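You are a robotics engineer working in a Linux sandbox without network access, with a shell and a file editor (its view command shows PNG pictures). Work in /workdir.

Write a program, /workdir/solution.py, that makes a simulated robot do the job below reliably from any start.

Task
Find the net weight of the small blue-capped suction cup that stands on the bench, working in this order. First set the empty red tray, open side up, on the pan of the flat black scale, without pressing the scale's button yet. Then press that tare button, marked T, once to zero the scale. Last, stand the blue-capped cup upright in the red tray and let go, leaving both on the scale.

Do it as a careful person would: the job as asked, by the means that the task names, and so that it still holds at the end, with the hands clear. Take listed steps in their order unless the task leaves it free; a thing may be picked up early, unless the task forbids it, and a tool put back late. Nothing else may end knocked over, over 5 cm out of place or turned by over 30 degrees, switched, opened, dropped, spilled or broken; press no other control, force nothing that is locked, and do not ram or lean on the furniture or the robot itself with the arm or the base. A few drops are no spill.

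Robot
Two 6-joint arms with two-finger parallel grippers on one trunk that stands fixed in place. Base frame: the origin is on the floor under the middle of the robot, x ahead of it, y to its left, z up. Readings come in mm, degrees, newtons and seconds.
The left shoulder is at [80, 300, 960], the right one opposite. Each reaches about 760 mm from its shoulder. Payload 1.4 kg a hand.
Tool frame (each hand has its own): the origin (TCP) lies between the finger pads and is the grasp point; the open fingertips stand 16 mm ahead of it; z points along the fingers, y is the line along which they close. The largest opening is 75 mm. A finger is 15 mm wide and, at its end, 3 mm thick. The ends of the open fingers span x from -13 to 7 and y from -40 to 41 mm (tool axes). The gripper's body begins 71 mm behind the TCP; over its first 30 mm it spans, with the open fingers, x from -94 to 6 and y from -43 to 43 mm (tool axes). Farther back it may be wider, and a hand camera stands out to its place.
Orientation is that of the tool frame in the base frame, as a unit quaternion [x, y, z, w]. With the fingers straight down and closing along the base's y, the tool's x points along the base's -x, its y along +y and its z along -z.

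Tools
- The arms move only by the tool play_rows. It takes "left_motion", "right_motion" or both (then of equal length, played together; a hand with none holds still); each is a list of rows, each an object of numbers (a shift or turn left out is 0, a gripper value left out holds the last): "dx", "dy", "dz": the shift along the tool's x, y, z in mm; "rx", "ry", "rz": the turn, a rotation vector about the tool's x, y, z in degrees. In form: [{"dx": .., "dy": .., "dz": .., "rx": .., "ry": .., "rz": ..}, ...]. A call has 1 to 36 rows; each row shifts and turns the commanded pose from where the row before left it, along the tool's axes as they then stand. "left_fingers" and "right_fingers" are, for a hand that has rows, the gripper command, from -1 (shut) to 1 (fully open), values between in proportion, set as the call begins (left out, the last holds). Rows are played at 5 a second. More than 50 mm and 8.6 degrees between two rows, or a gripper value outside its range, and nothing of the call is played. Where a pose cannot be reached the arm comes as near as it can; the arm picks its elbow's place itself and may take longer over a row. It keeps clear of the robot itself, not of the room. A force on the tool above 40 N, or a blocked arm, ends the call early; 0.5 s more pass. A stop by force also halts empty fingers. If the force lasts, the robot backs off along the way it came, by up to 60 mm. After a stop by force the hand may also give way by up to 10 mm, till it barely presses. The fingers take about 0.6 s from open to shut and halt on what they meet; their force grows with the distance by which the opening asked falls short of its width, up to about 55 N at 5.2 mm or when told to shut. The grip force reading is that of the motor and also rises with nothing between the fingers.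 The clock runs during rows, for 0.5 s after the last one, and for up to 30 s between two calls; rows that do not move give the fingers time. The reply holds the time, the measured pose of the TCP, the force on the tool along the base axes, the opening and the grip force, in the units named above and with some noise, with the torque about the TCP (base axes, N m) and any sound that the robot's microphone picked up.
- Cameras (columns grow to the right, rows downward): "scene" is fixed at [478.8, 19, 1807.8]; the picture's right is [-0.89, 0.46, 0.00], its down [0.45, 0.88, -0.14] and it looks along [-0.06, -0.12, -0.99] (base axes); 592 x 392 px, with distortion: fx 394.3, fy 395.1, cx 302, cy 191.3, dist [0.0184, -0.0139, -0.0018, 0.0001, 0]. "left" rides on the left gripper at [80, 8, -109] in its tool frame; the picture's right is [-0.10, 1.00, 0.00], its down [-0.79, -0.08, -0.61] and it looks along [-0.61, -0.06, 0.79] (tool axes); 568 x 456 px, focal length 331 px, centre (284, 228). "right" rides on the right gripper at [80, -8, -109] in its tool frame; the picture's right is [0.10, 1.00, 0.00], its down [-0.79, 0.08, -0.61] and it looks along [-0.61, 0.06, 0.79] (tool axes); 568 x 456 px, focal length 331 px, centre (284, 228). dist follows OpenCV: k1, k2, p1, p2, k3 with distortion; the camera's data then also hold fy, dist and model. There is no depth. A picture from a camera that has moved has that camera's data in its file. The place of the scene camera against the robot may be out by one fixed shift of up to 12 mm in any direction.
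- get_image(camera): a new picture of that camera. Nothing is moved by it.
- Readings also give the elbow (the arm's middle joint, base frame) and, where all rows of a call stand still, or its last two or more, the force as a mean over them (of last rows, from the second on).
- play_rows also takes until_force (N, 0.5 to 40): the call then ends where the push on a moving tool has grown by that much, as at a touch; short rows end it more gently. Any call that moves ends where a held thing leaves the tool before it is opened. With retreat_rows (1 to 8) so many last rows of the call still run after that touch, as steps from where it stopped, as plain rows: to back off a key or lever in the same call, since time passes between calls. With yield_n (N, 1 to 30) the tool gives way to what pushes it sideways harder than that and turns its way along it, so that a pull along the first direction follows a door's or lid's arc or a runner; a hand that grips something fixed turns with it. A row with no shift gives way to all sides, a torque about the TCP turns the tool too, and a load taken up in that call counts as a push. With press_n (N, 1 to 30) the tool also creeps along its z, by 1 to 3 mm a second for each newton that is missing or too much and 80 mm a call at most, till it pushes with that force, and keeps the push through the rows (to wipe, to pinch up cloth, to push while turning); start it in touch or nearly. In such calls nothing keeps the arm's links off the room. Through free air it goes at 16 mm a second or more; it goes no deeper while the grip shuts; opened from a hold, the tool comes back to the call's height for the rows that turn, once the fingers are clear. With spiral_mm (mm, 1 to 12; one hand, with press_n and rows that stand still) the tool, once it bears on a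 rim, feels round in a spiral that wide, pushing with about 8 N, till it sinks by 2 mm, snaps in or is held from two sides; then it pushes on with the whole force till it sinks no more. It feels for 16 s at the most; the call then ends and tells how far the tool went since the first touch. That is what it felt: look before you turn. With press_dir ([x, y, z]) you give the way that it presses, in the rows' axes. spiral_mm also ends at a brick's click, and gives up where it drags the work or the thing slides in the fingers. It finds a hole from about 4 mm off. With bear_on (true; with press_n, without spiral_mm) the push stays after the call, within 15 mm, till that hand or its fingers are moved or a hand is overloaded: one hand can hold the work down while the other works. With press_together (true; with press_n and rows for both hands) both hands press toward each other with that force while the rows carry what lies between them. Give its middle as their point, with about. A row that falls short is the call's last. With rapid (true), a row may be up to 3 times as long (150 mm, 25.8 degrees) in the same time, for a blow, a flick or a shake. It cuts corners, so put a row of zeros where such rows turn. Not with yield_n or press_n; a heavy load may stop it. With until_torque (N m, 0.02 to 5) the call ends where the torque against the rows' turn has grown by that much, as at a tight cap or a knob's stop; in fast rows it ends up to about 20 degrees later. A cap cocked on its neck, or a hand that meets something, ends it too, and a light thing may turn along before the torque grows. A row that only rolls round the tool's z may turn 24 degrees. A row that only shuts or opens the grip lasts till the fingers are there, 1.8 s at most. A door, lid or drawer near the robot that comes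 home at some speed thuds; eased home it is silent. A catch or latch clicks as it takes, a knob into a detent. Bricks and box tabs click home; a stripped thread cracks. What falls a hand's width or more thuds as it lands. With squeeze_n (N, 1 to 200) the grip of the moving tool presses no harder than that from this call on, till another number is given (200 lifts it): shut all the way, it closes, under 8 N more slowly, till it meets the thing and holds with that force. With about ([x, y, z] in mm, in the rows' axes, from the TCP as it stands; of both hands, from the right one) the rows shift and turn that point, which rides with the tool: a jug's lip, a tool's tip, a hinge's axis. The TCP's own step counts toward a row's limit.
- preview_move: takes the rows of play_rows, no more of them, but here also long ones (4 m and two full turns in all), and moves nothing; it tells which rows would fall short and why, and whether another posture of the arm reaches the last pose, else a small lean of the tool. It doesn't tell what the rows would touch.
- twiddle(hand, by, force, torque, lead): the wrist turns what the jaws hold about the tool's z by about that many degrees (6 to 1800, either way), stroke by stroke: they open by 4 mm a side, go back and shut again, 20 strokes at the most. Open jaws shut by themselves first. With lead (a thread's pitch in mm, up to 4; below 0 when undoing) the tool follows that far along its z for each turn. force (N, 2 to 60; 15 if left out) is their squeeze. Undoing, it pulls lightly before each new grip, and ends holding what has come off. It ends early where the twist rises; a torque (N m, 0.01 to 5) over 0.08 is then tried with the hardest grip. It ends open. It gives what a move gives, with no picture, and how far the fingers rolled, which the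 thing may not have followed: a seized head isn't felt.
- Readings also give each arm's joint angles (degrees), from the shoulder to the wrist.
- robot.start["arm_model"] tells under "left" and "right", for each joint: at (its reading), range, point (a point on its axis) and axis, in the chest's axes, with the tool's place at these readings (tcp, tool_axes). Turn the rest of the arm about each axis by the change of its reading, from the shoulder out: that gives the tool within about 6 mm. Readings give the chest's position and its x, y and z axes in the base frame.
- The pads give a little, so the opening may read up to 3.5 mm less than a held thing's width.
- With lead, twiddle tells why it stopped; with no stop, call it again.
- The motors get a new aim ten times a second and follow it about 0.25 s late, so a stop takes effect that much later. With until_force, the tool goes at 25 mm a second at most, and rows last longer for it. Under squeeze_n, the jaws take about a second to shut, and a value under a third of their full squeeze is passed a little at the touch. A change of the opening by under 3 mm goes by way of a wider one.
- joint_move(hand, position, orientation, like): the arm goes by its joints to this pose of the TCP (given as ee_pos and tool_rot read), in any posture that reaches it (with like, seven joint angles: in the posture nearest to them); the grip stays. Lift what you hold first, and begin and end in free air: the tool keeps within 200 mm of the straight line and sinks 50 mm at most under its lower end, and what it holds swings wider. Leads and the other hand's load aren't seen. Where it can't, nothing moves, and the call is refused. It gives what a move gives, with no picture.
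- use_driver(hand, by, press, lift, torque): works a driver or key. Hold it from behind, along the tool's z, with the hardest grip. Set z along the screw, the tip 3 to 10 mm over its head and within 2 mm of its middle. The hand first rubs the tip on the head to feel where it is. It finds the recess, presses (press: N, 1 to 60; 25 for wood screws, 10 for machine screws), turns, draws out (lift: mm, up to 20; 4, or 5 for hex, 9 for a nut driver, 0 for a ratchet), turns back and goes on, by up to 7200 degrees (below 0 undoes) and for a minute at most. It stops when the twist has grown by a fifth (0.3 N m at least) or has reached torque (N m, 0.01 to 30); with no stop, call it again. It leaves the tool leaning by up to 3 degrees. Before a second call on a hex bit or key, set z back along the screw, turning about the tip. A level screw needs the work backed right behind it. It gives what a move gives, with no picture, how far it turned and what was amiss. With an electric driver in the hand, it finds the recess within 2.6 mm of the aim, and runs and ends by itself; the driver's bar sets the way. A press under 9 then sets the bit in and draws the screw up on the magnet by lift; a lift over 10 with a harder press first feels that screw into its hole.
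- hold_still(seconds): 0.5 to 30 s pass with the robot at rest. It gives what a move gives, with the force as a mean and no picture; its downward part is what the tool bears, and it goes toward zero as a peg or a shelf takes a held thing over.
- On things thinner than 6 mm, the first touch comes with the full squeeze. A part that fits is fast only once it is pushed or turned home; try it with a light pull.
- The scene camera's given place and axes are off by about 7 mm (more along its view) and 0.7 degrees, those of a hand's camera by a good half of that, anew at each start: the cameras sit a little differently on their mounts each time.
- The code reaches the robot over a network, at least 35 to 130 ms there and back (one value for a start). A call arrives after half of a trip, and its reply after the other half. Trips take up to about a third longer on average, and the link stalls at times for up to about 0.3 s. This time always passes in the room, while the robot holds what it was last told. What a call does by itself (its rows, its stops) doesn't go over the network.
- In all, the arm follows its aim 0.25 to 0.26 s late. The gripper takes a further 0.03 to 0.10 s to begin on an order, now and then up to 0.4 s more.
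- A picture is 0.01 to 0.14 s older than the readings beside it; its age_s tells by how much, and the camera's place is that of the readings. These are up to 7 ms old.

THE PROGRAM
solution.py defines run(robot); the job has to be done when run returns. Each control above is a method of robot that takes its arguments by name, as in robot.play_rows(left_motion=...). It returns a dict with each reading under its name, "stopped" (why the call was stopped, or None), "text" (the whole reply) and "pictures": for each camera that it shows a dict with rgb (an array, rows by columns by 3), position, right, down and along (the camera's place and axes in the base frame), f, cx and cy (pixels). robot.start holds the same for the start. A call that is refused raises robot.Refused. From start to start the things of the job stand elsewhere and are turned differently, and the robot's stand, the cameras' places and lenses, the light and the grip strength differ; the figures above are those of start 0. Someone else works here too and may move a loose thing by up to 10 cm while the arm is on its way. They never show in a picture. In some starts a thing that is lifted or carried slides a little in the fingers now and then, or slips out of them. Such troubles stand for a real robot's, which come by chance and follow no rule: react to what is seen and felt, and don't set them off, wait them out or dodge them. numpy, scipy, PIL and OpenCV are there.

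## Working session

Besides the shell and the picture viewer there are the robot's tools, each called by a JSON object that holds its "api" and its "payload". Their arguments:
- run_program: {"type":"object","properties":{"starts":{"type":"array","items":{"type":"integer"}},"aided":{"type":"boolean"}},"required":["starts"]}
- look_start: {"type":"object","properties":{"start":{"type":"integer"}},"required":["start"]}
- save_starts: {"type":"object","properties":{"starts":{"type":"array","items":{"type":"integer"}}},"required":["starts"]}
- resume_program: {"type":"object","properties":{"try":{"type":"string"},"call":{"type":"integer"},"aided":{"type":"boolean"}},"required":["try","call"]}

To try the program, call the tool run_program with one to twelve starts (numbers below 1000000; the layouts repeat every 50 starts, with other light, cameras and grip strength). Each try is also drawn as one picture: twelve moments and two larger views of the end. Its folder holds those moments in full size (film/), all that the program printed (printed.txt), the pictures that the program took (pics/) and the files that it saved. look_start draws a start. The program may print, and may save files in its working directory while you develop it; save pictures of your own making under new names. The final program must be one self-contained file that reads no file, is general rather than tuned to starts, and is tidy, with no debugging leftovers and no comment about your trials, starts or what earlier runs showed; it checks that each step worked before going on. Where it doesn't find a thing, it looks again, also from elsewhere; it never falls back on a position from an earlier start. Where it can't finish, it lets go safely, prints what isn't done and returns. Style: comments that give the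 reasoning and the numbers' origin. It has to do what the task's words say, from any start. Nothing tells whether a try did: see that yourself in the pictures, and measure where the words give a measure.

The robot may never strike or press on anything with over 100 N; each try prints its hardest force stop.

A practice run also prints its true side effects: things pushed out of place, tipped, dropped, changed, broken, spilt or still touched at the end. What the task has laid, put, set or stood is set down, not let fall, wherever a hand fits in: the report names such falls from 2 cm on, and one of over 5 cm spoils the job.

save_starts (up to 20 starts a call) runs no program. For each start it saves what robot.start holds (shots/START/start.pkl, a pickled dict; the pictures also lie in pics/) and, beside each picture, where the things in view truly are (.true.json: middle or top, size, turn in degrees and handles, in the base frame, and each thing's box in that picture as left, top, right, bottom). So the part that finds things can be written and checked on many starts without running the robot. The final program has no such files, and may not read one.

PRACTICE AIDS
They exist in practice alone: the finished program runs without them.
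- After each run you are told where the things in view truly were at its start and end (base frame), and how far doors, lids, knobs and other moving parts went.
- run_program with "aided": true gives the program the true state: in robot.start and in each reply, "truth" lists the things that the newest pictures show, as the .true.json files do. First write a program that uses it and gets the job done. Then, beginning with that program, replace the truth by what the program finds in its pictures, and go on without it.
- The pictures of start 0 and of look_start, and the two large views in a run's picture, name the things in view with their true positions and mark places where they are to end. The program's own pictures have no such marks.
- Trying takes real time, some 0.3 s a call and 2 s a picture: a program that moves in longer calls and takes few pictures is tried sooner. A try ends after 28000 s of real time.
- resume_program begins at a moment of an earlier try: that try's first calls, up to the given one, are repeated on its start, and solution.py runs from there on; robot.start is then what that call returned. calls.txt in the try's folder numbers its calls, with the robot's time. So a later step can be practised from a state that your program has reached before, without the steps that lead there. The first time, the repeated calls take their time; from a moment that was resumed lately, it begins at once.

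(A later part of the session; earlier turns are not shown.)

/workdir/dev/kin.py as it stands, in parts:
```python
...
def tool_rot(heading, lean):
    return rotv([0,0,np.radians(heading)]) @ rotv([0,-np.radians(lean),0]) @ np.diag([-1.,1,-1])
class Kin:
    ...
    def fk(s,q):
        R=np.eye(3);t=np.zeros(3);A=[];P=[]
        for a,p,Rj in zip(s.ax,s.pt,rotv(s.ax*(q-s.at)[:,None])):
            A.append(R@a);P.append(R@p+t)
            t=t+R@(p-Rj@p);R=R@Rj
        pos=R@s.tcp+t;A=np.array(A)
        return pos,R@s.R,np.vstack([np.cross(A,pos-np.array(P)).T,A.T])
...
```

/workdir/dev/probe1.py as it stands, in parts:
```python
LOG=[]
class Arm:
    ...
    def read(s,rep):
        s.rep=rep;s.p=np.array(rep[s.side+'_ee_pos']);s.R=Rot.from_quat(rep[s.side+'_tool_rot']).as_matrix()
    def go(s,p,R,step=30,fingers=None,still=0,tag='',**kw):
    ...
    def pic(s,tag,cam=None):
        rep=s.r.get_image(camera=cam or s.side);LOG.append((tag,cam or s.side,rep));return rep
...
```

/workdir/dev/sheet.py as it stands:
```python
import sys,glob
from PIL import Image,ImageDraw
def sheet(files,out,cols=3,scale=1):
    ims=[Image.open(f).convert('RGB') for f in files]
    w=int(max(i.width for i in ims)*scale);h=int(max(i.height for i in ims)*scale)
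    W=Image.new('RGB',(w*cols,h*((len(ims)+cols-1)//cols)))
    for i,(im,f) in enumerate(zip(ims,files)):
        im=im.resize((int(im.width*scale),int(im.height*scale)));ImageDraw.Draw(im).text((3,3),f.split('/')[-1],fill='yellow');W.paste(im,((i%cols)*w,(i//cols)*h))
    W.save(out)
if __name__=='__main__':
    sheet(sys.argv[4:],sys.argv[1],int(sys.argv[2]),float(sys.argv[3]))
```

View /workdir/pics/a.png

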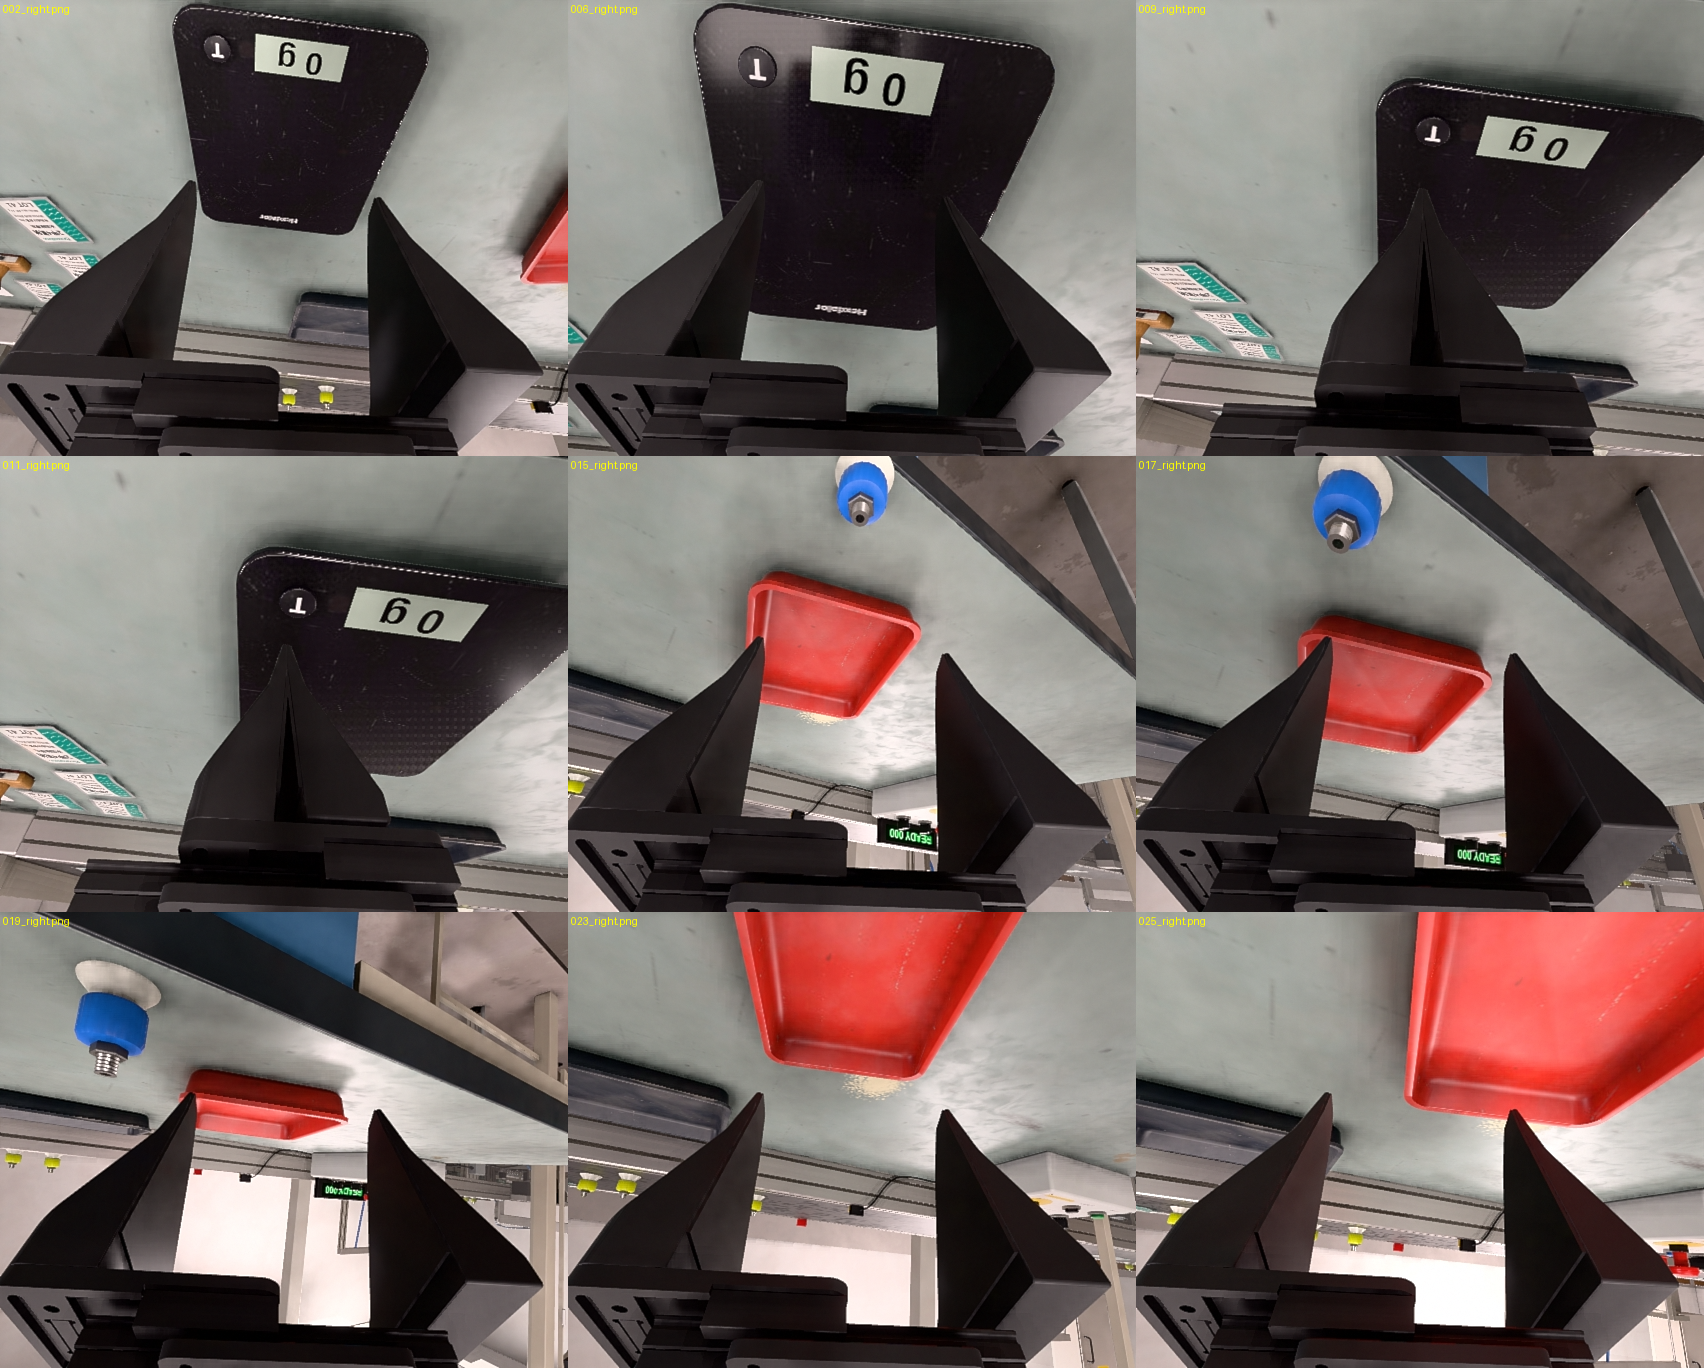

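View /workdir/runs/003_start0/film.png

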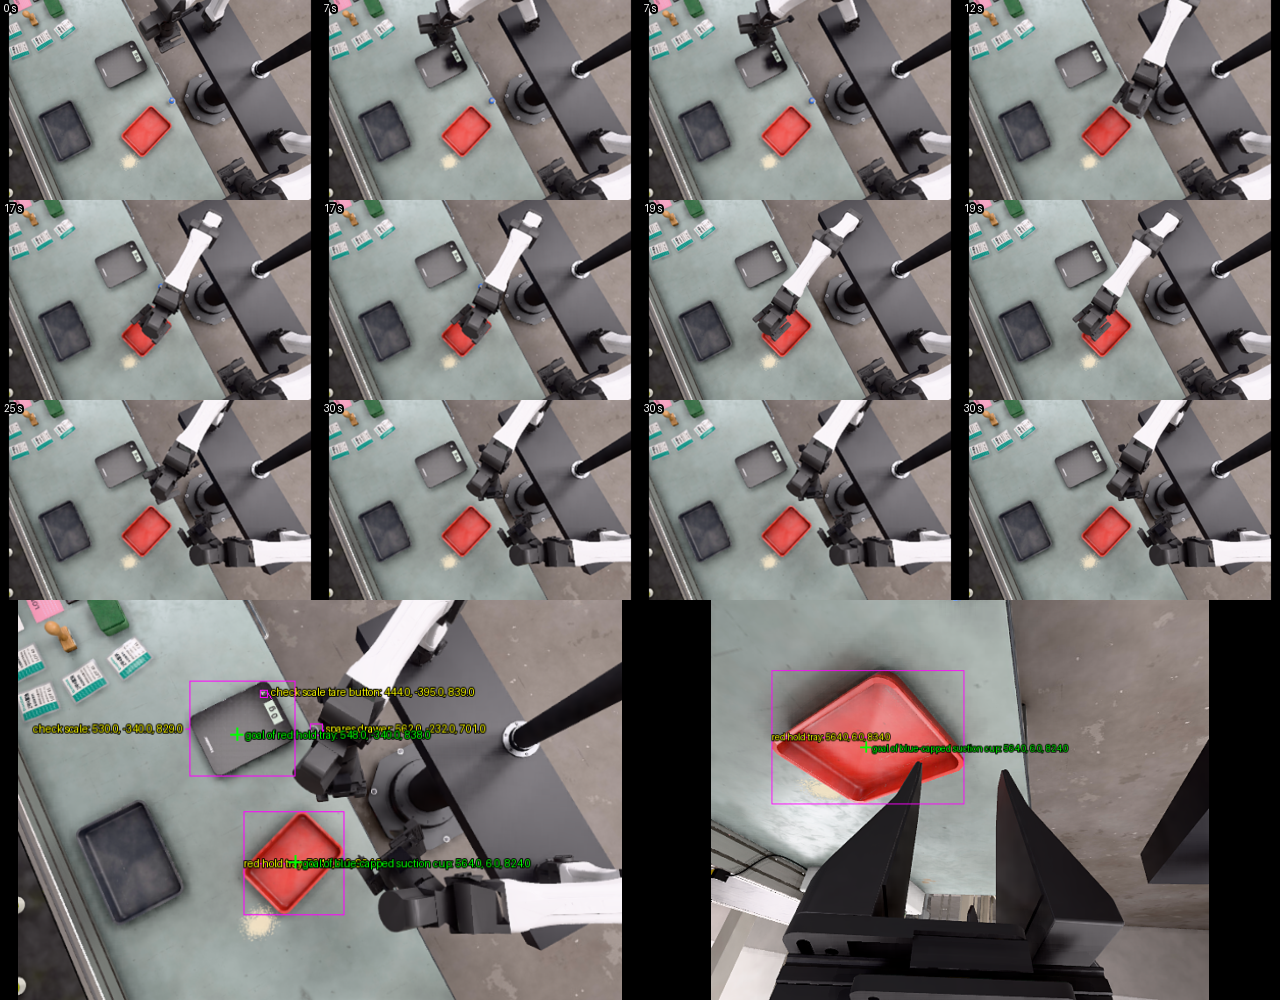

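View /workdir/pics/b.png

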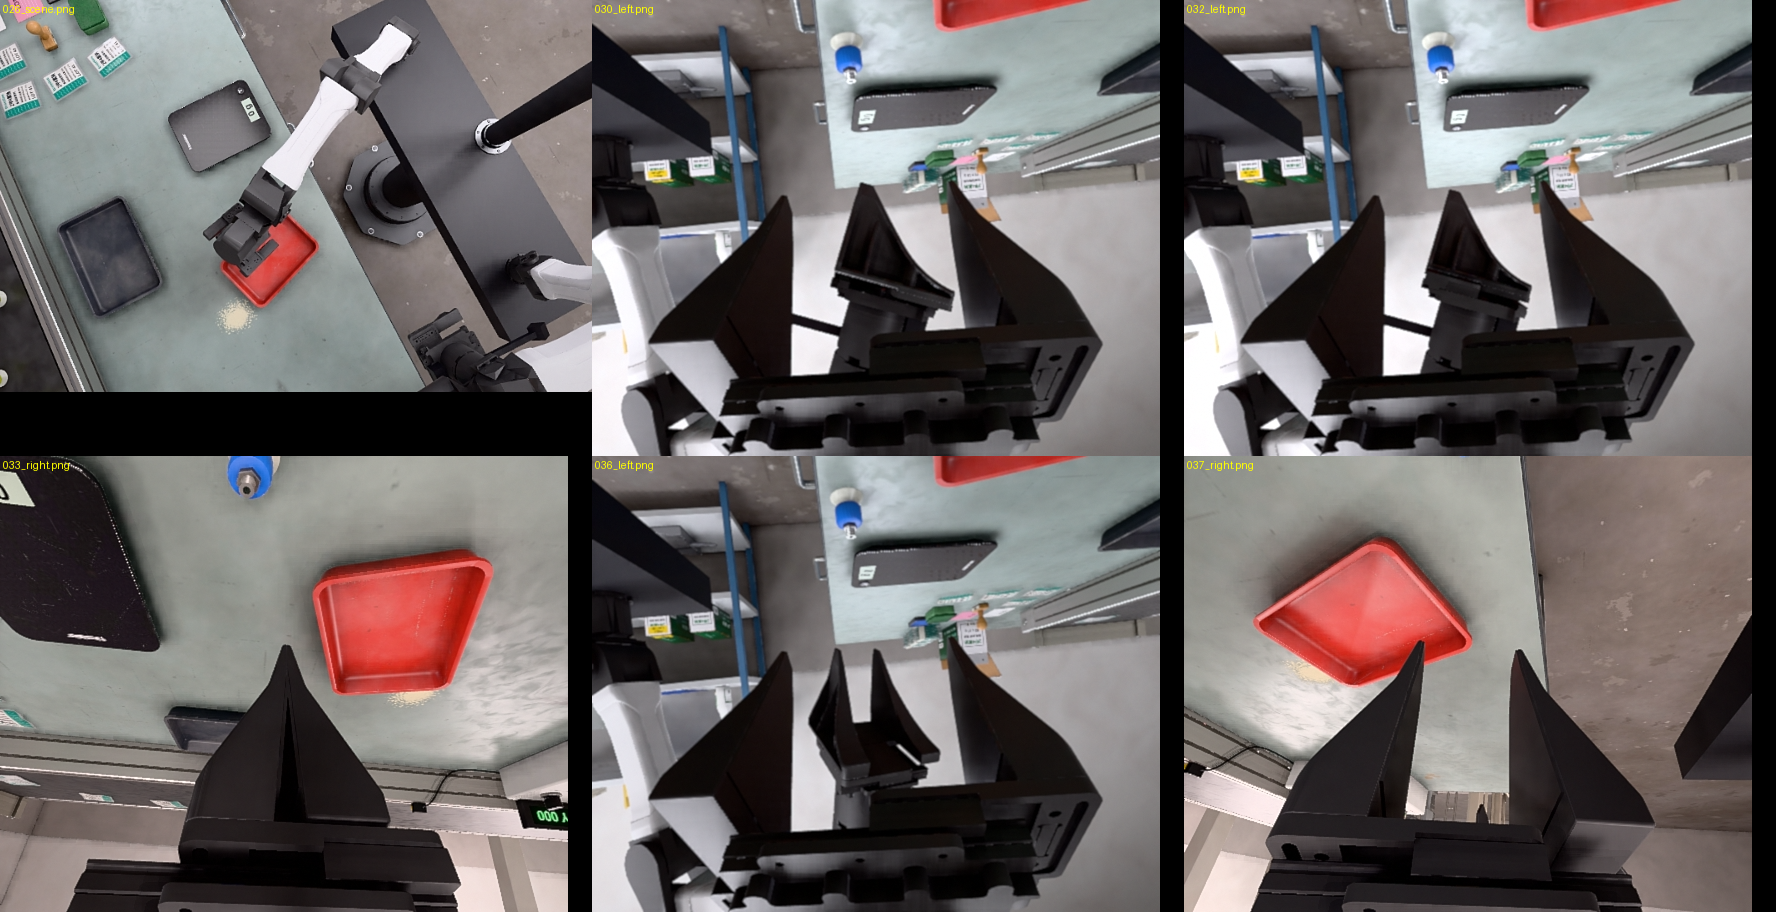

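```bash
cd /workdir; python3 -c "
from PIL import Image
P='runs/003_start0/pics/'
W=Image.new('RGB',(1600,1100))
W.paste(Image.open(P+'019_right.png').crop((60,35,180,175)).resize((600,700),Image.BICUBIC),(0,0))
W.paste(Image.open(P+'019_right.png').crop((165,145,365,240)).resize((1000,475),Image.BICUBIC),(600,0))
W.paste(Image.open(P+'011_right.png').crop((225,80,505,200)).resize((980,420),Image.BICUBIC),(600,480))
W.paste(Image.open(P+'033_right.png').crop((305,85,505,245)).resize((500,400),Image.BICUBIC),(0,700))
W.save('pics/a.png')"
```

```text
(no output)
```

View /workdir/pics/a.png

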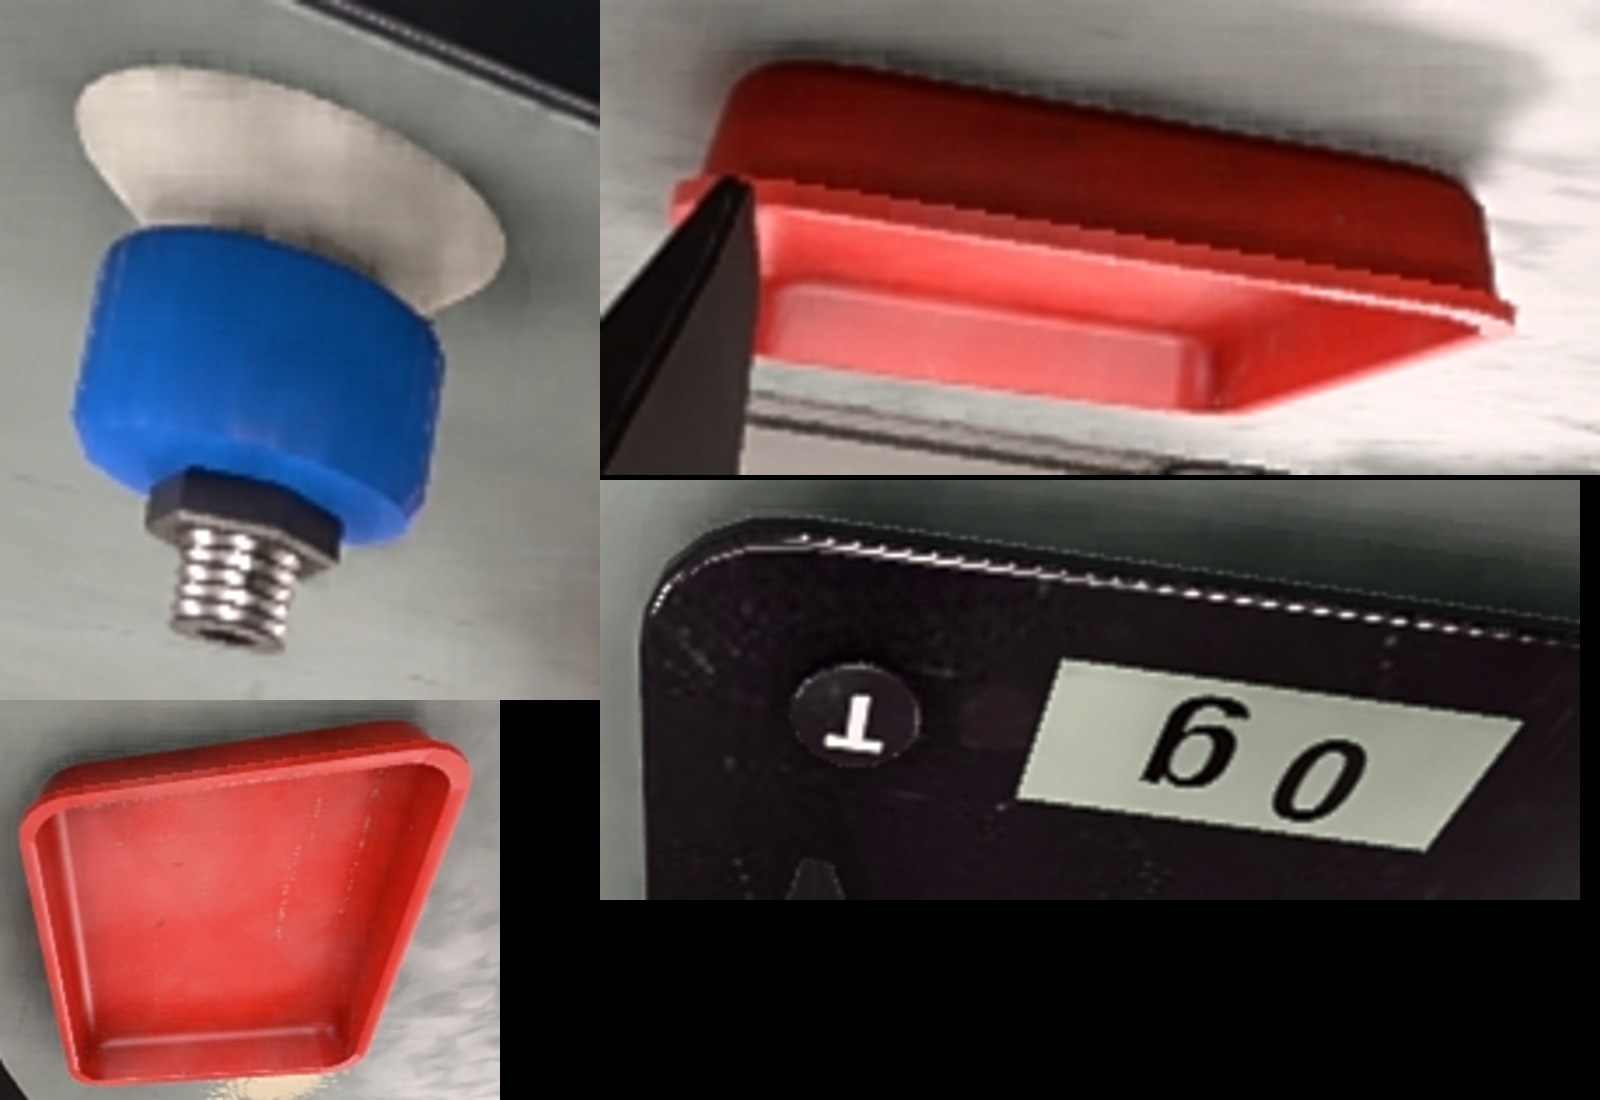

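```bash
cd /workdir; python3 - <<'E'
s=open('dev/probe1.py').read()
s=s[:s.index('def run')]
open('dev/probelib.py','w').write(s+'''
    def settle(s,p,R,n=2):
        for _ in range(n):
            e=np.array(p)-s.p
            if np.abs(e).max()<1.5:break
            s.go(s.cp+e,R,tag='settle');print('    left',(s.p-p).round(1))
def truth(rep,name):
    for t in rep['truth']:
        if t['name']==name and 'centre' in t:return t
''')
E
cat > dev/probe2.py <<'E'
def run(robot):
    A=Arm(robot,'right');L=Arm(robot,'left');Z=np.array([0,0,1.])
    def tr(tag,name='red hold tray',cam=None):
        t=truth(A.pic(tag,cam),name);print('  ',tag,t);return t
    try:
        print(type(robot.start['truth']))
        sc=np.array(truth(robot.start,'check scale')['centre'])
        L.go([380,200,960],tool_rot(-55,35))
        A.go([sc[0]-130,sc[1],980],tool_rot(0,10));A.pic('scale')
        t=truth(robot.start,'red hold tray')
        for d in (120,120,50):
            h=(t['yaw']+90)%180-90;R=tool_rot(h,42)
            g=np.array(t['centre'])-96*R[:,1];g[2]=846
            A.go(g-d*R[:,2]);t=tr('tray')
        A.go(g+35*Z,R,fingers=0.2);A.settle(g+35*Z,R);tr('tray')
        A.go(A.cp-35*Z,R,step=10);A.settle(g,R);tr('tray')
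        A.go(A.cp,R,fingers=-1,still=4);tr('gripped');print(A.rep['right_grasp_force'])
        A.go(A.cp+55*Z,R,step=10);t=tr('lifted');L.pic('lifted');tr('lifted',cam='scene')
        R=tool_rot(0,42);p=np.array([sc[0]+22,sc[1]-96,864])
        A.go(p+35*Z,R,step=20);tr('over');L.pic('over');tr('over',cam='scene')
        for i in range(5):
            A.go(A.cp-9*Z,R,step=10,still=2);tr('lower')
        A.go(A.cp,R,fingers=-.2,still=4);tr('released')
        A.go(A.cp+60*Z,R,step=15)
        R=tool_rot(0,15);b=np.array([sc[0]-86,sc[1]-55,841])
        A.go(b+[-50,30,120],R,fingers=1);tr('scale')
        A.go(b-R[:,2]*16+25*Z,R,fingers=-1);A.settle(b-R[:,2]*16+25*Z,R);tr('button','check scale tare button')
        A.go(A.cp-15*Z,R);tr('button','check scale tare button')
        for i in range(7):
            A.go(A.cp-3*Z,R,still=2);print(A.rep['text'] if 'sound' in A.rep['text'] else '');tr('button','check scale tare button')
        A.go(A.cp+60*Z,R);tr('button','check scale tare button')
        A.go([420,-150,980],tool_rot(30,25),fingers=1)
        N='blue-capped suction cup'
        t=tr('cup',N,'scene')
        R=tool_rot(45,25)
        for d in (120,120,60):
            g=np.array(t['centre']);g[2]=845
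            A.go(g-d*R[:,2],R);t=tr('cup',N)
        A.go(g+30*Z,R);A.settle(g+30*Z,R);tr('cup',N)
        A.go(A.cp-30*Z,R,step=10);A.settle(g,R);tr('cup',N)
        A.go(A.cp,R,fingers=-1,still=6,squeeze_n=20);tr('gripped',N);print(A.rep['right_grasp_force']);L.pic('gripped')
        A.go(A.cp+75*Z,R,step=10);t=tr('lifted',N);L.pic('lifted')
        R=tool_rot(0,25);p=np.array([sc[0]+22,sc[1],867])
        A.go(p+50*Z,R,step=20);tr('over',N)
        for i in range(6):
            A.go(A.cp-10*Z,R,step=10,still=2);tr('lower',N)
        A.go(A.cp,R,fingers=.4,still=4);tr('released',N)
        A.go(A.cp+70*Z,R,step=15)
        A.go(b+[-50,30,120],tool_rot(0,15),fingers=1);tr('scale');tr('end',cam='scene')
    finally:
        pickle.dump(LOG,open('log.pkl','wb'))
E
sed -i 's/A.go(g-d\*R\[:,2\]);/A.go(g-d*R[:,2],R);/' dev/probe2.py
cat dev/kin.py dev/probelib.py dev/probe2.py > solution.py; python3 -c "
import pickle
L=pickle.load(open('runs/003_start0/log.pkl','rb'));print(str(L[1][2]['truth'])[:300])"
```

```text
[{'name': 'red hold tray', 'centre': [564.0, 6.0, 834.0], 'size': [140.0, 200.0, 28.0], 'yaw': -71.0, 'tilt': 0, 'foot_top_z': [820.0, 848.0]}, {'name': 'check scale pan', 'top': [548.0, -340.0, 838.0], 'size': [146.0, 140.0], 'yaw': -90.0}, {'name': 'check scale tare button', 'centre': [444.0, -395
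```

{"api": "run_program", "payload": {"starts": [17], "aided": true}}

```text
start 17: the program ran to its end; ended at 78 s after 104 calls; force stops 0; side effects: none; picture: runs/004_start17/film.png
truly, at the start (base frame, mm): red hold tray middle [618.0, 4.0, 834.0], turned -162.0 degrees; check scale pan top [548.0, -314.0, 838.0], turned -90.0 degrees; check scale tare button middle [444.0, -369.0, 839.0], slid to -0.0 (shut 0.0, open 2.0); blue-capped suction cup middle [420.0, 63.0, 841.0], turned -169.0 degrees; red hold tray top [618.0, 4.0, 824.0], turned -162.0 degrees; check scale middle [530.0, -314.0, 829.0], turned -90.0 degrees; spares drawer middle [562.0, -132.0, 701.0], slid to 0.0 (shut 0.0, open 340.0)
truly, at the end (base frame, mm): red hold tray middle [596.0, -60.0, 834.0], turned -165.0 degrees; check scale pan top [548.0, -314.0, 838.0], turned -90.0 degrees; check scale tare button middle [444.0, -369.0, 839.0], slid to -0.0 (shut 0.0, open 2.0); blue-capped suction cup middle [420.0, 63.0, 841.0], turned -169.0 degrees; red hold tray top [596.0, -60.0, 824.0], turned -165.0 degrees; spares drawer middle [562.0, -132.0, 701.0], slid to 0.0 (shut 0.0, open 340.0); check scale middle [530.0, -314.0, 829.0], turned -90.0 degrees
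truly, parts that move: check scale tare button slides from 0 (shut) to 2 (open) mm: -0 at the start, -0 to -0 on the way, -0 at the end; spares drawer slides from 0 (shut) to 340 (open) mm: 0 at the start, 0 to 0 on the way, 0 at the end; tool drawer slides from 0 (shut) to 340 (open) mm: 0 at the start, 0 to 0 on the way, 0 at the end
9  0.5 49.6] F [1.9, -2.0, -1.2] w 0.2 None []
   lower {'name': 'blue-capped suction cup', 'centre': [420.0, 63.0, 841.0], 'size': [36.0, 36.0, 43.0], 'yaw': -169.0, 'tilt': 0, 'foot_top_z': [820.0, 863.0]}
 right t 68.8 real 0.6 cmd [ 552. -314.  897.] err [-161.2  444.2   41.2] rot [-0.8  0.3 49.6] F [7.5, 4.9, 3.2] w 0.2 None []
   lower {'name': 'blue-capped suction cup', 'centre': [420.0, 63.0, 841.0], 'size': [36.0, 36.0, 43.0], 'yaw': -169.0, 'tilt': 0, 'foot_top_z': [820.0, 863.0]}
 right t 69.9 real 0.6 cmd [ 552. -314.  887.] err [-161.3  444.1   51.1] rot [-0.8  0.3 49.6] F [7.3, 3.9, 2.3] w 0.2 None []
   lower {'name': 'blue-capped suction cup', 'centre': [420.0, 63.0, 841.0], 'size': [36.0, 36.0, 43.0], 'yaw': -169.0, 'tilt': 0, 'foot_top_z': [820.0, 863.0]}
 right t 70.8 real 0.5 cmd [ 552. -314.  877.] err [-161.3  444.1   61.1] rot [-0.8  0.3 49.6] F [6.4, 3.6, 2.5] w 0.2 None []
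   lower {'name': 'blue-capped suction cup', 'centre': [420.0, 63.0, 841.0], 'size': [36.0, 36.0, 43.0], 'yaw': -169.0, 'tilt': 0, 'foot_top_z': [820.0, 863.0]}
 right t 71.6 real 0.6 cmd [ 552. -314.  867.] err [-161.3  444.1   71. ] rot [-0.8  0.3 49.6] F [6.7, 5.2, 3.0] w 0.2 None []
   lower {'name': 'blue-capped suction cup', 'centre': [420.0, 63.0, 841.0], 'size': [36.0, 36.0, 43.0], 'yaw': -169.0, 'tilt': 0, 'foot_top_z': [820.0, 863.0]}
 right t 72.5 real 0.5 cmd [ 552. -314.  857.] err [-161.4  444.1   81. ] rot [-0.8  0.3 49.6] F [6.3, 2.9, 1.2] w 0.2 None []
   lower {'name': 'blue-capped suction cup', 'centre': [420.0, 63.0, 841.0], 'size': [36.0, 36.0, 43.0], 'yaw': -169.0, 'tilt': 0, 'foot_top_z': [820.0, 863.0]}
 right t 75.4 real 1.7 cmd [ 552. -314.  857.] err [-157.5  441.2   79.2] rot [-1.6 -0.1 48.9] F [1.8, 2.8, 1.3] w 52.9 None []
   released {'name': 'blue-capped suction cup', 'centre': [420.0, 63.0, 841.0], 'size': [36.0, 36.0, 43.0], 'yaw': -169.0, 'tilt': 0, 'foot_top_z': [820.0, 863.0]}
 right t 76.5 real 0.7 cmd [ 552. -314.  927.] err [-163.4  438.3   15.9] rot [-1.8  2.2 49.1] F [5.1, 1.6, -1.0] w 52.9 None []
 right t 78.2 real 1.2 cmd [ 394. -339.  961.] err [-92.8 339.9  24.9] rot [ 0.1  0.5 50.6] F [3.8, 3.8, 1.5] w 74.3 None []
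   scale {'name': 'red hold tray', 'centre': [596.0, -60.0, 834.0], 'size': [140.0, 200.0, 28.0], 'yaw': -165.0, 'tilt': 0, 'foot_top_z': [820.0, 848.0]}
   end {'name': 'red hold tray', 'centre': [596.0, -60.0, 834.0], 'size': [140.0, 200.0, 28.0], 'yaw': -165.0, 'tilt': 0, 'foot_top_z': [820.0, 848.0]}
```

```bash
cd /workdir; sed -E "s/'size': \[[^]]*\], //; s/'name': '[^']*', //; s/real [0-9.]* //" runs/004_start17/printed.txt | head -42 | cut -c1-250
```

```text
<class 'list'>
 left t 2.6 cmd [380. 200. 960.] err [1.  1.9 1.3] rot [ 0.4 -0.1  0.7] F [3.2, 0.4, 1.7] w 75.1 None []
 right t 4.5 cmd [ 400. -314.  980.] err [-5.  -1.1  1. ] rot [-0.1  0.1 -0.2] F [-4.9, -0.1, -1.6] w 75.0 None []
 right t 7.0 cmd [ 571.29990865 -112.11415302  935.17737906] err [-3.9 -3.   2.9] rot [ 0.1  0.2 -0.2] F [-3.4, -1.7, -0.1] w 75.0 None []
   tray {'centre': [618.0, 4.0, 834.0], 'yaw': -162.0, 'tilt': 0, 'foot_top_z': [820.0, 848.0]}
 right t 7.9 cmd [ 571.29990865 -112.11415302  935.17737906] err [-4.  -2.8  3.1] rot [ 0.2  0.2 -0.2] F [-5.0, -2.1, -0.7] w 75.0 None []
   tray {'centre': [618.0, 4.0, 834.0], 'yaw': -162.0, 'tilt': 0, 'foot_top_z': [820.0, 848.0]}
 right t 9.1 cmd [615.84658029 -97.64006201 883.15724127] err [-3.7 -0.5  4.3] rot [ 0.2  0.2 -0.2] F [-7.6, -2.9, -0.2] w 75.0 None []
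   tray {'centre': [618.0, 4.0, 834.0], 'yaw': -162.0, 'tilt': 0, 'foot_top_z': [820.0, 848.0]}
 right t 10.2 cmd [647.66563146 -87.30142556 881.        ] err [0.3 0.2 7.8] rot [ 0.4 -0.5 -0.3] F [-13.7, -4.3, -1.4] w 44.9 None []
settle right t 10.9 cmd [647.33126292 -87.50285113 873.2       ] err [ 1.9  0.6 12.6] rot [ 0.5 -0.9 -0.4] F [0.8, -0.6, 3.1] w 44.9 None []
    left [1.5 0.4 4.8]
settle right t 11.7 cmd [645.79689438 -87.90427669 868.4       ] err [0.7 0.1 7.2] rot [ 0.3 -0.2 -0.4] F [1.6, 0.9, 0.5] w 44.9 None []
    left [-1.2 -0.5 -5.4]
   tray {'centre': [618.0, 4.0, 834.0], 'yaw': -162.0, 'tilt': 0, 'foot_top_z': [820.0, 848.0]}
 right t 13.2 cmd [645.79689438 -87.90427669 833.4       ] err [ 1.4  1.2 11.2] rot [ 0.4 -0.7 -0.2] F [0.4, -0.6, 2.1] w 44.9 None []
   tray {'centre': [618.0, 4.0, 834.0], 'yaw': -162.0, 'tilt': 0, 'foot_top_z': [820.0, 848.0]}
 right t 15.4 cmd [645.79689438 -87.90427669 833.4       ] err [ 2.8 12.3 16. ] rot [ 4.7 -0.8  0.1] F [6.5, 1.1, 3.8] w 2.9 None []
   gripped {'centre': [617.0, 16.0, 837.0], 'yaw': -160.0, 'tilt': 2, 'foot_top_z': [820.0, 855.0]}
58.9
 right t 17.3 cmd [645.79689438 -87.90427669 888.4       ] err [ -3.5   1.1 -15.4] rot [ 0.6  1.6 -0.2] F [-1.4, -0.7, -3.4] w 2.6 None []
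   lifted {'centre': [611.0, 3.0, 850.0], 'yaw': -161.0, 'tilt': 8, 'foot_top_z': [819.0, 882.0]}
   lifted {'centre': [611.0, 3.0, 850.0], 'yaw': -161.0, 'tilt': 8, 'foot_top_z': [819.0, 882.0]}
 right t 19.9 cmd [ 552. -410.  899.] err [ 51.7 179.9 -12. ] rot [0.  1.  9.8] F [-3.5, 0.1, -0.1] w 0.0 stopped in row 9 (right hand): the held thing left the tool; the commanded pose is now the measured one []
   over {'centre': [596.0, -60.0, 834.0], 'yaw': -165.0, 'tilt': 0, 'foot_top_z': [820.0, 848.0]}
   over {'centre': [596.0, -60.0, 834.0], 'yaw': -165.0, 'tilt': 0, 'foot_top_z': [820.0, 848.0]}
 right t 21.3 cmd [ 552. -410.  890.] err [ 55.2 180.3  -3. ] rot [ 0.1 -0.   9.7] F [-0.1, -0.1, 1.4] w 0.0 None []
   lower {'centre': [596.0, -60.0, 834.0], 'yaw': -165.0, 'tilt': 0, 'foot_top_z': [820.0, 848.0]}
 right t 22.6 cmd [ 552. -410.  881.] err [ 52.5 180.2  -6.7] rot [0.1 0.6 9.9] F [-1.6, -1.2, 0.8] w 0.0 None []
   lower {'centre': [596.0, -60.0, 834.0], 'yaw': -165.0, 'tilt': 0, 'foot_top_z': [820.0, 848.0]}
 right t 23.8 cmd [ 552. -410.  872.] err [ 53.5 180.5  -5. ] rot [0.1 0.4 9.9] F [0.5, -0.7, 2.8] w 0.0 None []
   lower {'centre': [596.0, -60.0, 834.0], 'yaw': -165.0, 'tilt': 0, 'foot_top_z': [820.0, 848.0]}
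 right t 25.1 cmd [ 552. -410.  863.] err [ 53.2 180.3  -6.3] rot [0.1 0.5 9.9] F [1.2, -1.3, 1.3] w 0.0 None []
   lower {'centre': [596.0, -60.0, 834.0], 'yaw': -165.0, 'tilt': 0, 'foot_top_z': [820.0, 848.0]}
 right t 26.4 cmd [ 552. -410.  854.] err [ 5.59e+01  1.81e+02 -1.00e-01] rot [ 0.1 -0.2  9.9] F [-1.9, -0.5, 3.9] w 0.0 None []
   lower {'centre': [596.0, -60.0, 834.0], 'yaw': -165.0, 'tilt': 0, 'foot_top_z': [820.0, 848.0]}
 right t 28.2 cmd [ 552. -410.  854.] err [ 56.2 181.4  -0.2] rot [ 0.1 -0.4  9.9] F [-0.1, -1.1, 2.2] w 29.7 None []
   released {'centre': [596.0, -60.0, 834.0], 'yaw': -165.0, 'tilt': 0, 'foot_top_z': [820.0, 848.0]}
 right t 29.7 cmd [ 552. -410.  914.] err [ 51.9 180.6 -23. ] rot [0.1 1.7 9.7] F [-0.6, -0.7, -2.2] w 29.7 None []
 right t 31.5 cmd [ 394. -339.  961.] err [ 45.8 154.2 -16. ] rot [-0.1  1.4 10.1] F [4.7, 0.4, 0.4] w 74.6 None []
   scale {'centre': [596.0, -60.0, 834.0], 'yaw': -165.0, 'tilt': 0, 'foot_top_z': [820.0, 848.0]}
 right t 32.9 cmd [ 439.85889528 -369.          881.45481322] err [ 43.2 163.7  -8.5] rot [-0.2  1.3  9.9] F [-6.6, -0.8, -0.4] w 0.3 None []
```

```bash
cd /workdir; python3 dev/sheet.py pics/a.png 3 1 $(ls runs/004_start17/pics/*.png | grep -v 000_ | sed -n '3,8p'); python3 -c "
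from PIL import Image
import glob
f=sorted(glob.glob('runs/004_start17/pics/*left.png'))[1]
Image.open(f).resize((1136,912),Image.BICUBIC).crop((200,100,1000,700)).save('pics/b.png')"
```

```text
(no output)
```

View /workdir/pics/a.png

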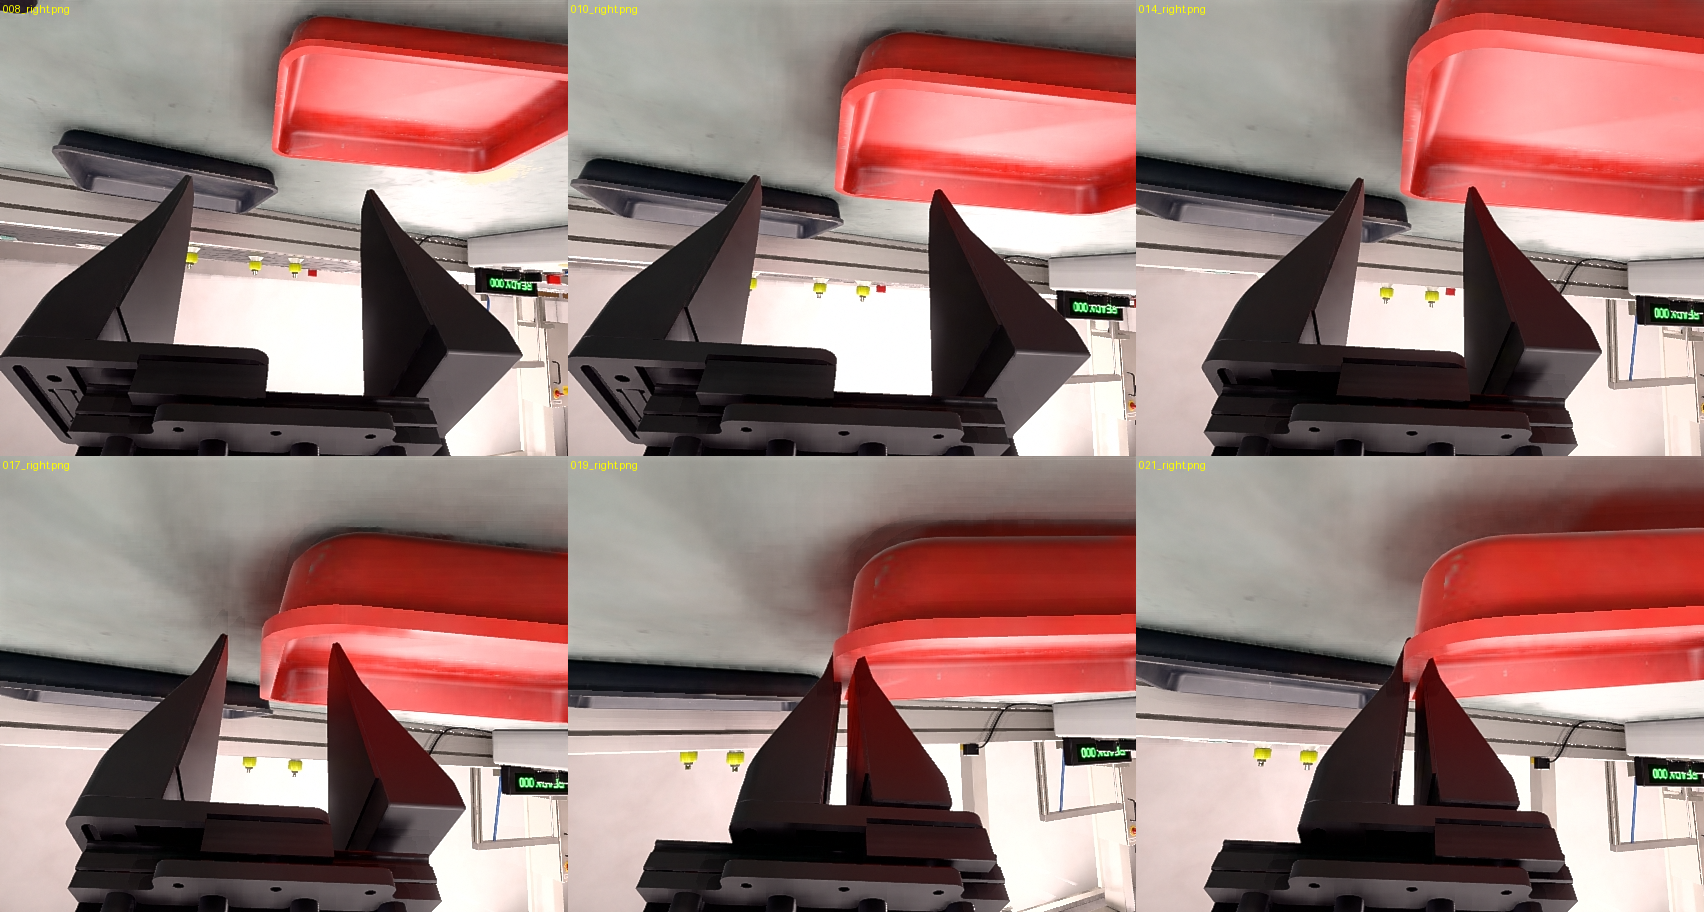

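View /workdir/pics/b.png

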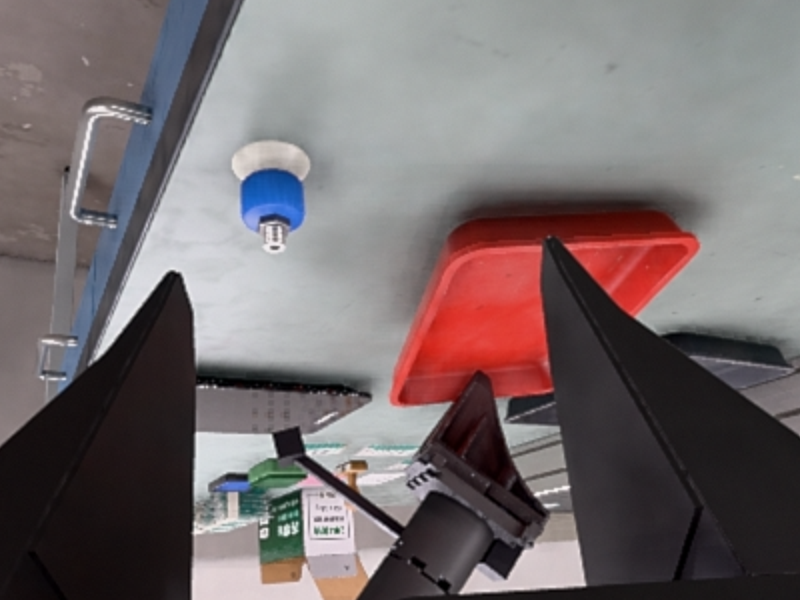

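```bash
cd /workdir; cat > dev/lag.py <<'E'
exec(open('dev/kin.py').read())
import re,sys
np.set_printoptions(suppress=True,linewidth=200,precision=2)
for run,s,n in [('003_start0',0,99),('004_start17',17,10)]:
    d=pickle.load(open(f'shots/{s}/start.pkl','rb'));k=Kin(d,'right')
    L=[l for l in pickle.load(open(f'runs/{run}/log.pkl','rb')) if 'time' in l[2] and l[1]=='right']
    lines=[l for l in open(f'runs/{run}/printed.txt') if ' right t ' in l]
    q0=k.at
    for (tag,_,rep),l in list(zip(L,lines))[:n]:
        g=lambda w:np.array(re.search(w+r' \[([^]]*)\]',l).group(1).split(),float)
        q=np.radians(rep['right_joint angles'])[k.keep]
        p,R,J=k.fk(q)
        dq=np.linalg.solve(J,np.r_[g('err'),np.radians(g('rot'))])
        print('%-7s'%tag,'moved',np.degrees(q-q0).round(1),'\tlag',np.degrees(-dq),'\tfk err',(p-rep['right_ee_pos']).round(1));q0=q
E
python3 dev/lag.py
```

```text
        moved [-10.2  21.2 -16.7 -19.4  -1.   -9.6] 	lag [-0.09  0.43 -0.53 -0.07 -0.34 -0.42] 	fk err [-0.1 -0.   0.2]
still   moved [0.  0.  0.  0.  0.1 0. ] 	lag [-0.07  0.43 -0.52 -0.08 -0.33 -0.4 ] 	fk err [-0.2 -0.2  0.2]
still   moved [0. 0. 0. 0. 0. 0.] 	lag [-0.06  0.4  -0.49 -0.09 -0.33 -0.39] 	fk err [-0.3 -0.1  0.2]
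        moved [  0.6  27.2 -24.   11.5   0.9   0.1] 	lag [ 0.43  0.41 -0.28  0.05  0.22  0.33] 	fk err [-0.1  0.1 -0.3]
        moved [ -8.5 -21.6  34.8 -27.2  -2.8  -7.9] 	lag [ 0.01 -0.49  0.47 -0.5  -0.42 -0.29] 	fk err [-0.   0.2 -0.2]
        moved [-0.1  0.5  3.2 -4.8  0.  -0.1] 	lag [ 0.09  0.49  0.91 -0.81 -0.31 -0.14] 	fk err [ 0.  -0.2  0.2]
        moved [  0.1  -1.8 -14.1  17.5  -0.2  -0.2] 	lag [-0.01 -0.54 -0.52  0.11 -0.35 -0.02] 	fk err [0.5 0.4 0.1]
        moved [49.3 -3.   3.5 -6.9  4.9 18.3] 	lag [-0.07  0.33 -0.28  0.02  0.19  0.29] 	fk err [ 0.   0.4 -0.4]
        moved [  0.    1.7   9.3 -11.3   0.    0. ] 	lag [-0.03  0.2   0.8  -0.58  0.16  0.23] 	fk err [-0.3  0.6 -0.3]
        moved [  2.3 -23.6  46.  -46.2   3.5   0.6] 	lag [ 0.14 -0.67  0.5  -0.41  0.46  0.17] 	fk err [-0.2  0.4 -0.2]
        moved [ -1.9  21.2 -54.5  57.   -2.7  -0.1] 	lag [-0.49  1.01 -1.21  0.71 -0.59 -0.19] 	fk err [-0.1  0.2  0.3]
        moved [ -3.   25.2 -37.9   3.2   3.6   5.2] 	lag [-0.41  0.86 -0.43  0.14  0.25  0.19] 	fk err [ 0.   0.2 -0.2]
        moved [-7.6 12.9 -9.9 -3.3 -2.7 -5.1] 	lag [-0.24  1.06 -0.84 -0.01 -0.36 -0.19] 	fk err [-0.2  0.5  0.2]
        moved [  3.6 -40.7  42.9  10.5   5.8  21.7] 	lag [ 0.21 -0.41 -0.2   0.43  0.53  0.48] 	fk err [0.2 0.  0.2]
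        moved [ 0.1 -0.1  0.   0.2  0.2  0.2] 	lag [ 0.09 -0.32 -0.26  0.25  0.24  0.13] 	fk err [0.2 0.1 0.5]
        moved [ -2.3   0.6  -1.7   3.5 -22.6 -68.7] 	lag [-0.29  0.49 -0.62  0.33 -0.41 -0.51] 	fk err [-0.1  0.4  0.3]
        moved [-27.1   9.2  -3.  -16.   -0.6 -26.8] 	lag [ 0.17  1.02 -1.05 -0.06 -0.11 -0.01] 	fk err [-0.1  0.1 -0.1]
        moved [ 22.8  18.4  -8.1 -42.3   1.9   4.2] 	lag [ 0.2   1.09 -0.96 -0.28  0.12 -0.11] 	fk err [-0.1  0.2  0. ]
        moved [0.  0.  0.  0.  0.  0.1] 	lag [ 0.2   1.13 -0.99 -0.26  0.19 -0.17] 	fk err [ 0.   0.1 -0.2]
        moved [  0.   13.9 -11.7  -2.2   0.   -0.1] 	lag [-0.05  1.07 -0.83 -0.36  0.03 -0.35] 	fk err [-0.1 -0.2  0.3]
        moved [ -0.2  11.  -19.9   8.2  -0.1   0. ] 	lag [ 0.    0.77  0.01 -0.18 -0.05 -0.36] 	fk err [-0.1  0.1 -0.4]
settle  moved [-0.1  0.1  0.6 -1.   0.   0. ] 	lag [-0.01  0.77  0.88 -0.65 -0.16 -0.41] 	fk err [ 0.3 -0.7 -0.2]
settle  moved [ 0.1 -0.1  2.1 -1.4  0.   0. ] 	lag [ 0.02  0.29  0.94 -0.95 -0.1  -0.43] 	fk err [-0.1  0.3  0.2]
        moved [ 0.   1.3  5.  -6.7  0.1  0. ] 	lag [-0.06  0.92  0.42 -0.55 -0.08 -0.28] 	fk err [ 0.3 -0.7 -0.5]
        moved [-0.1 -0.2  0.2 -1.7 -3.3  2.4] 	lag [ 0.04  1.07  0.19  1.19  3.05 -2.8 ] 	fk err [ 0.6 -0.2 -0.3]
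        moved [ 0.  -0.3 -6.8 10.8  2.4 -2. ] 	lag [ 0.05 -0.99 -1.    0.68  0.75 -0.84] 	fk err [ 0.1 -0.5 -0.3]
```

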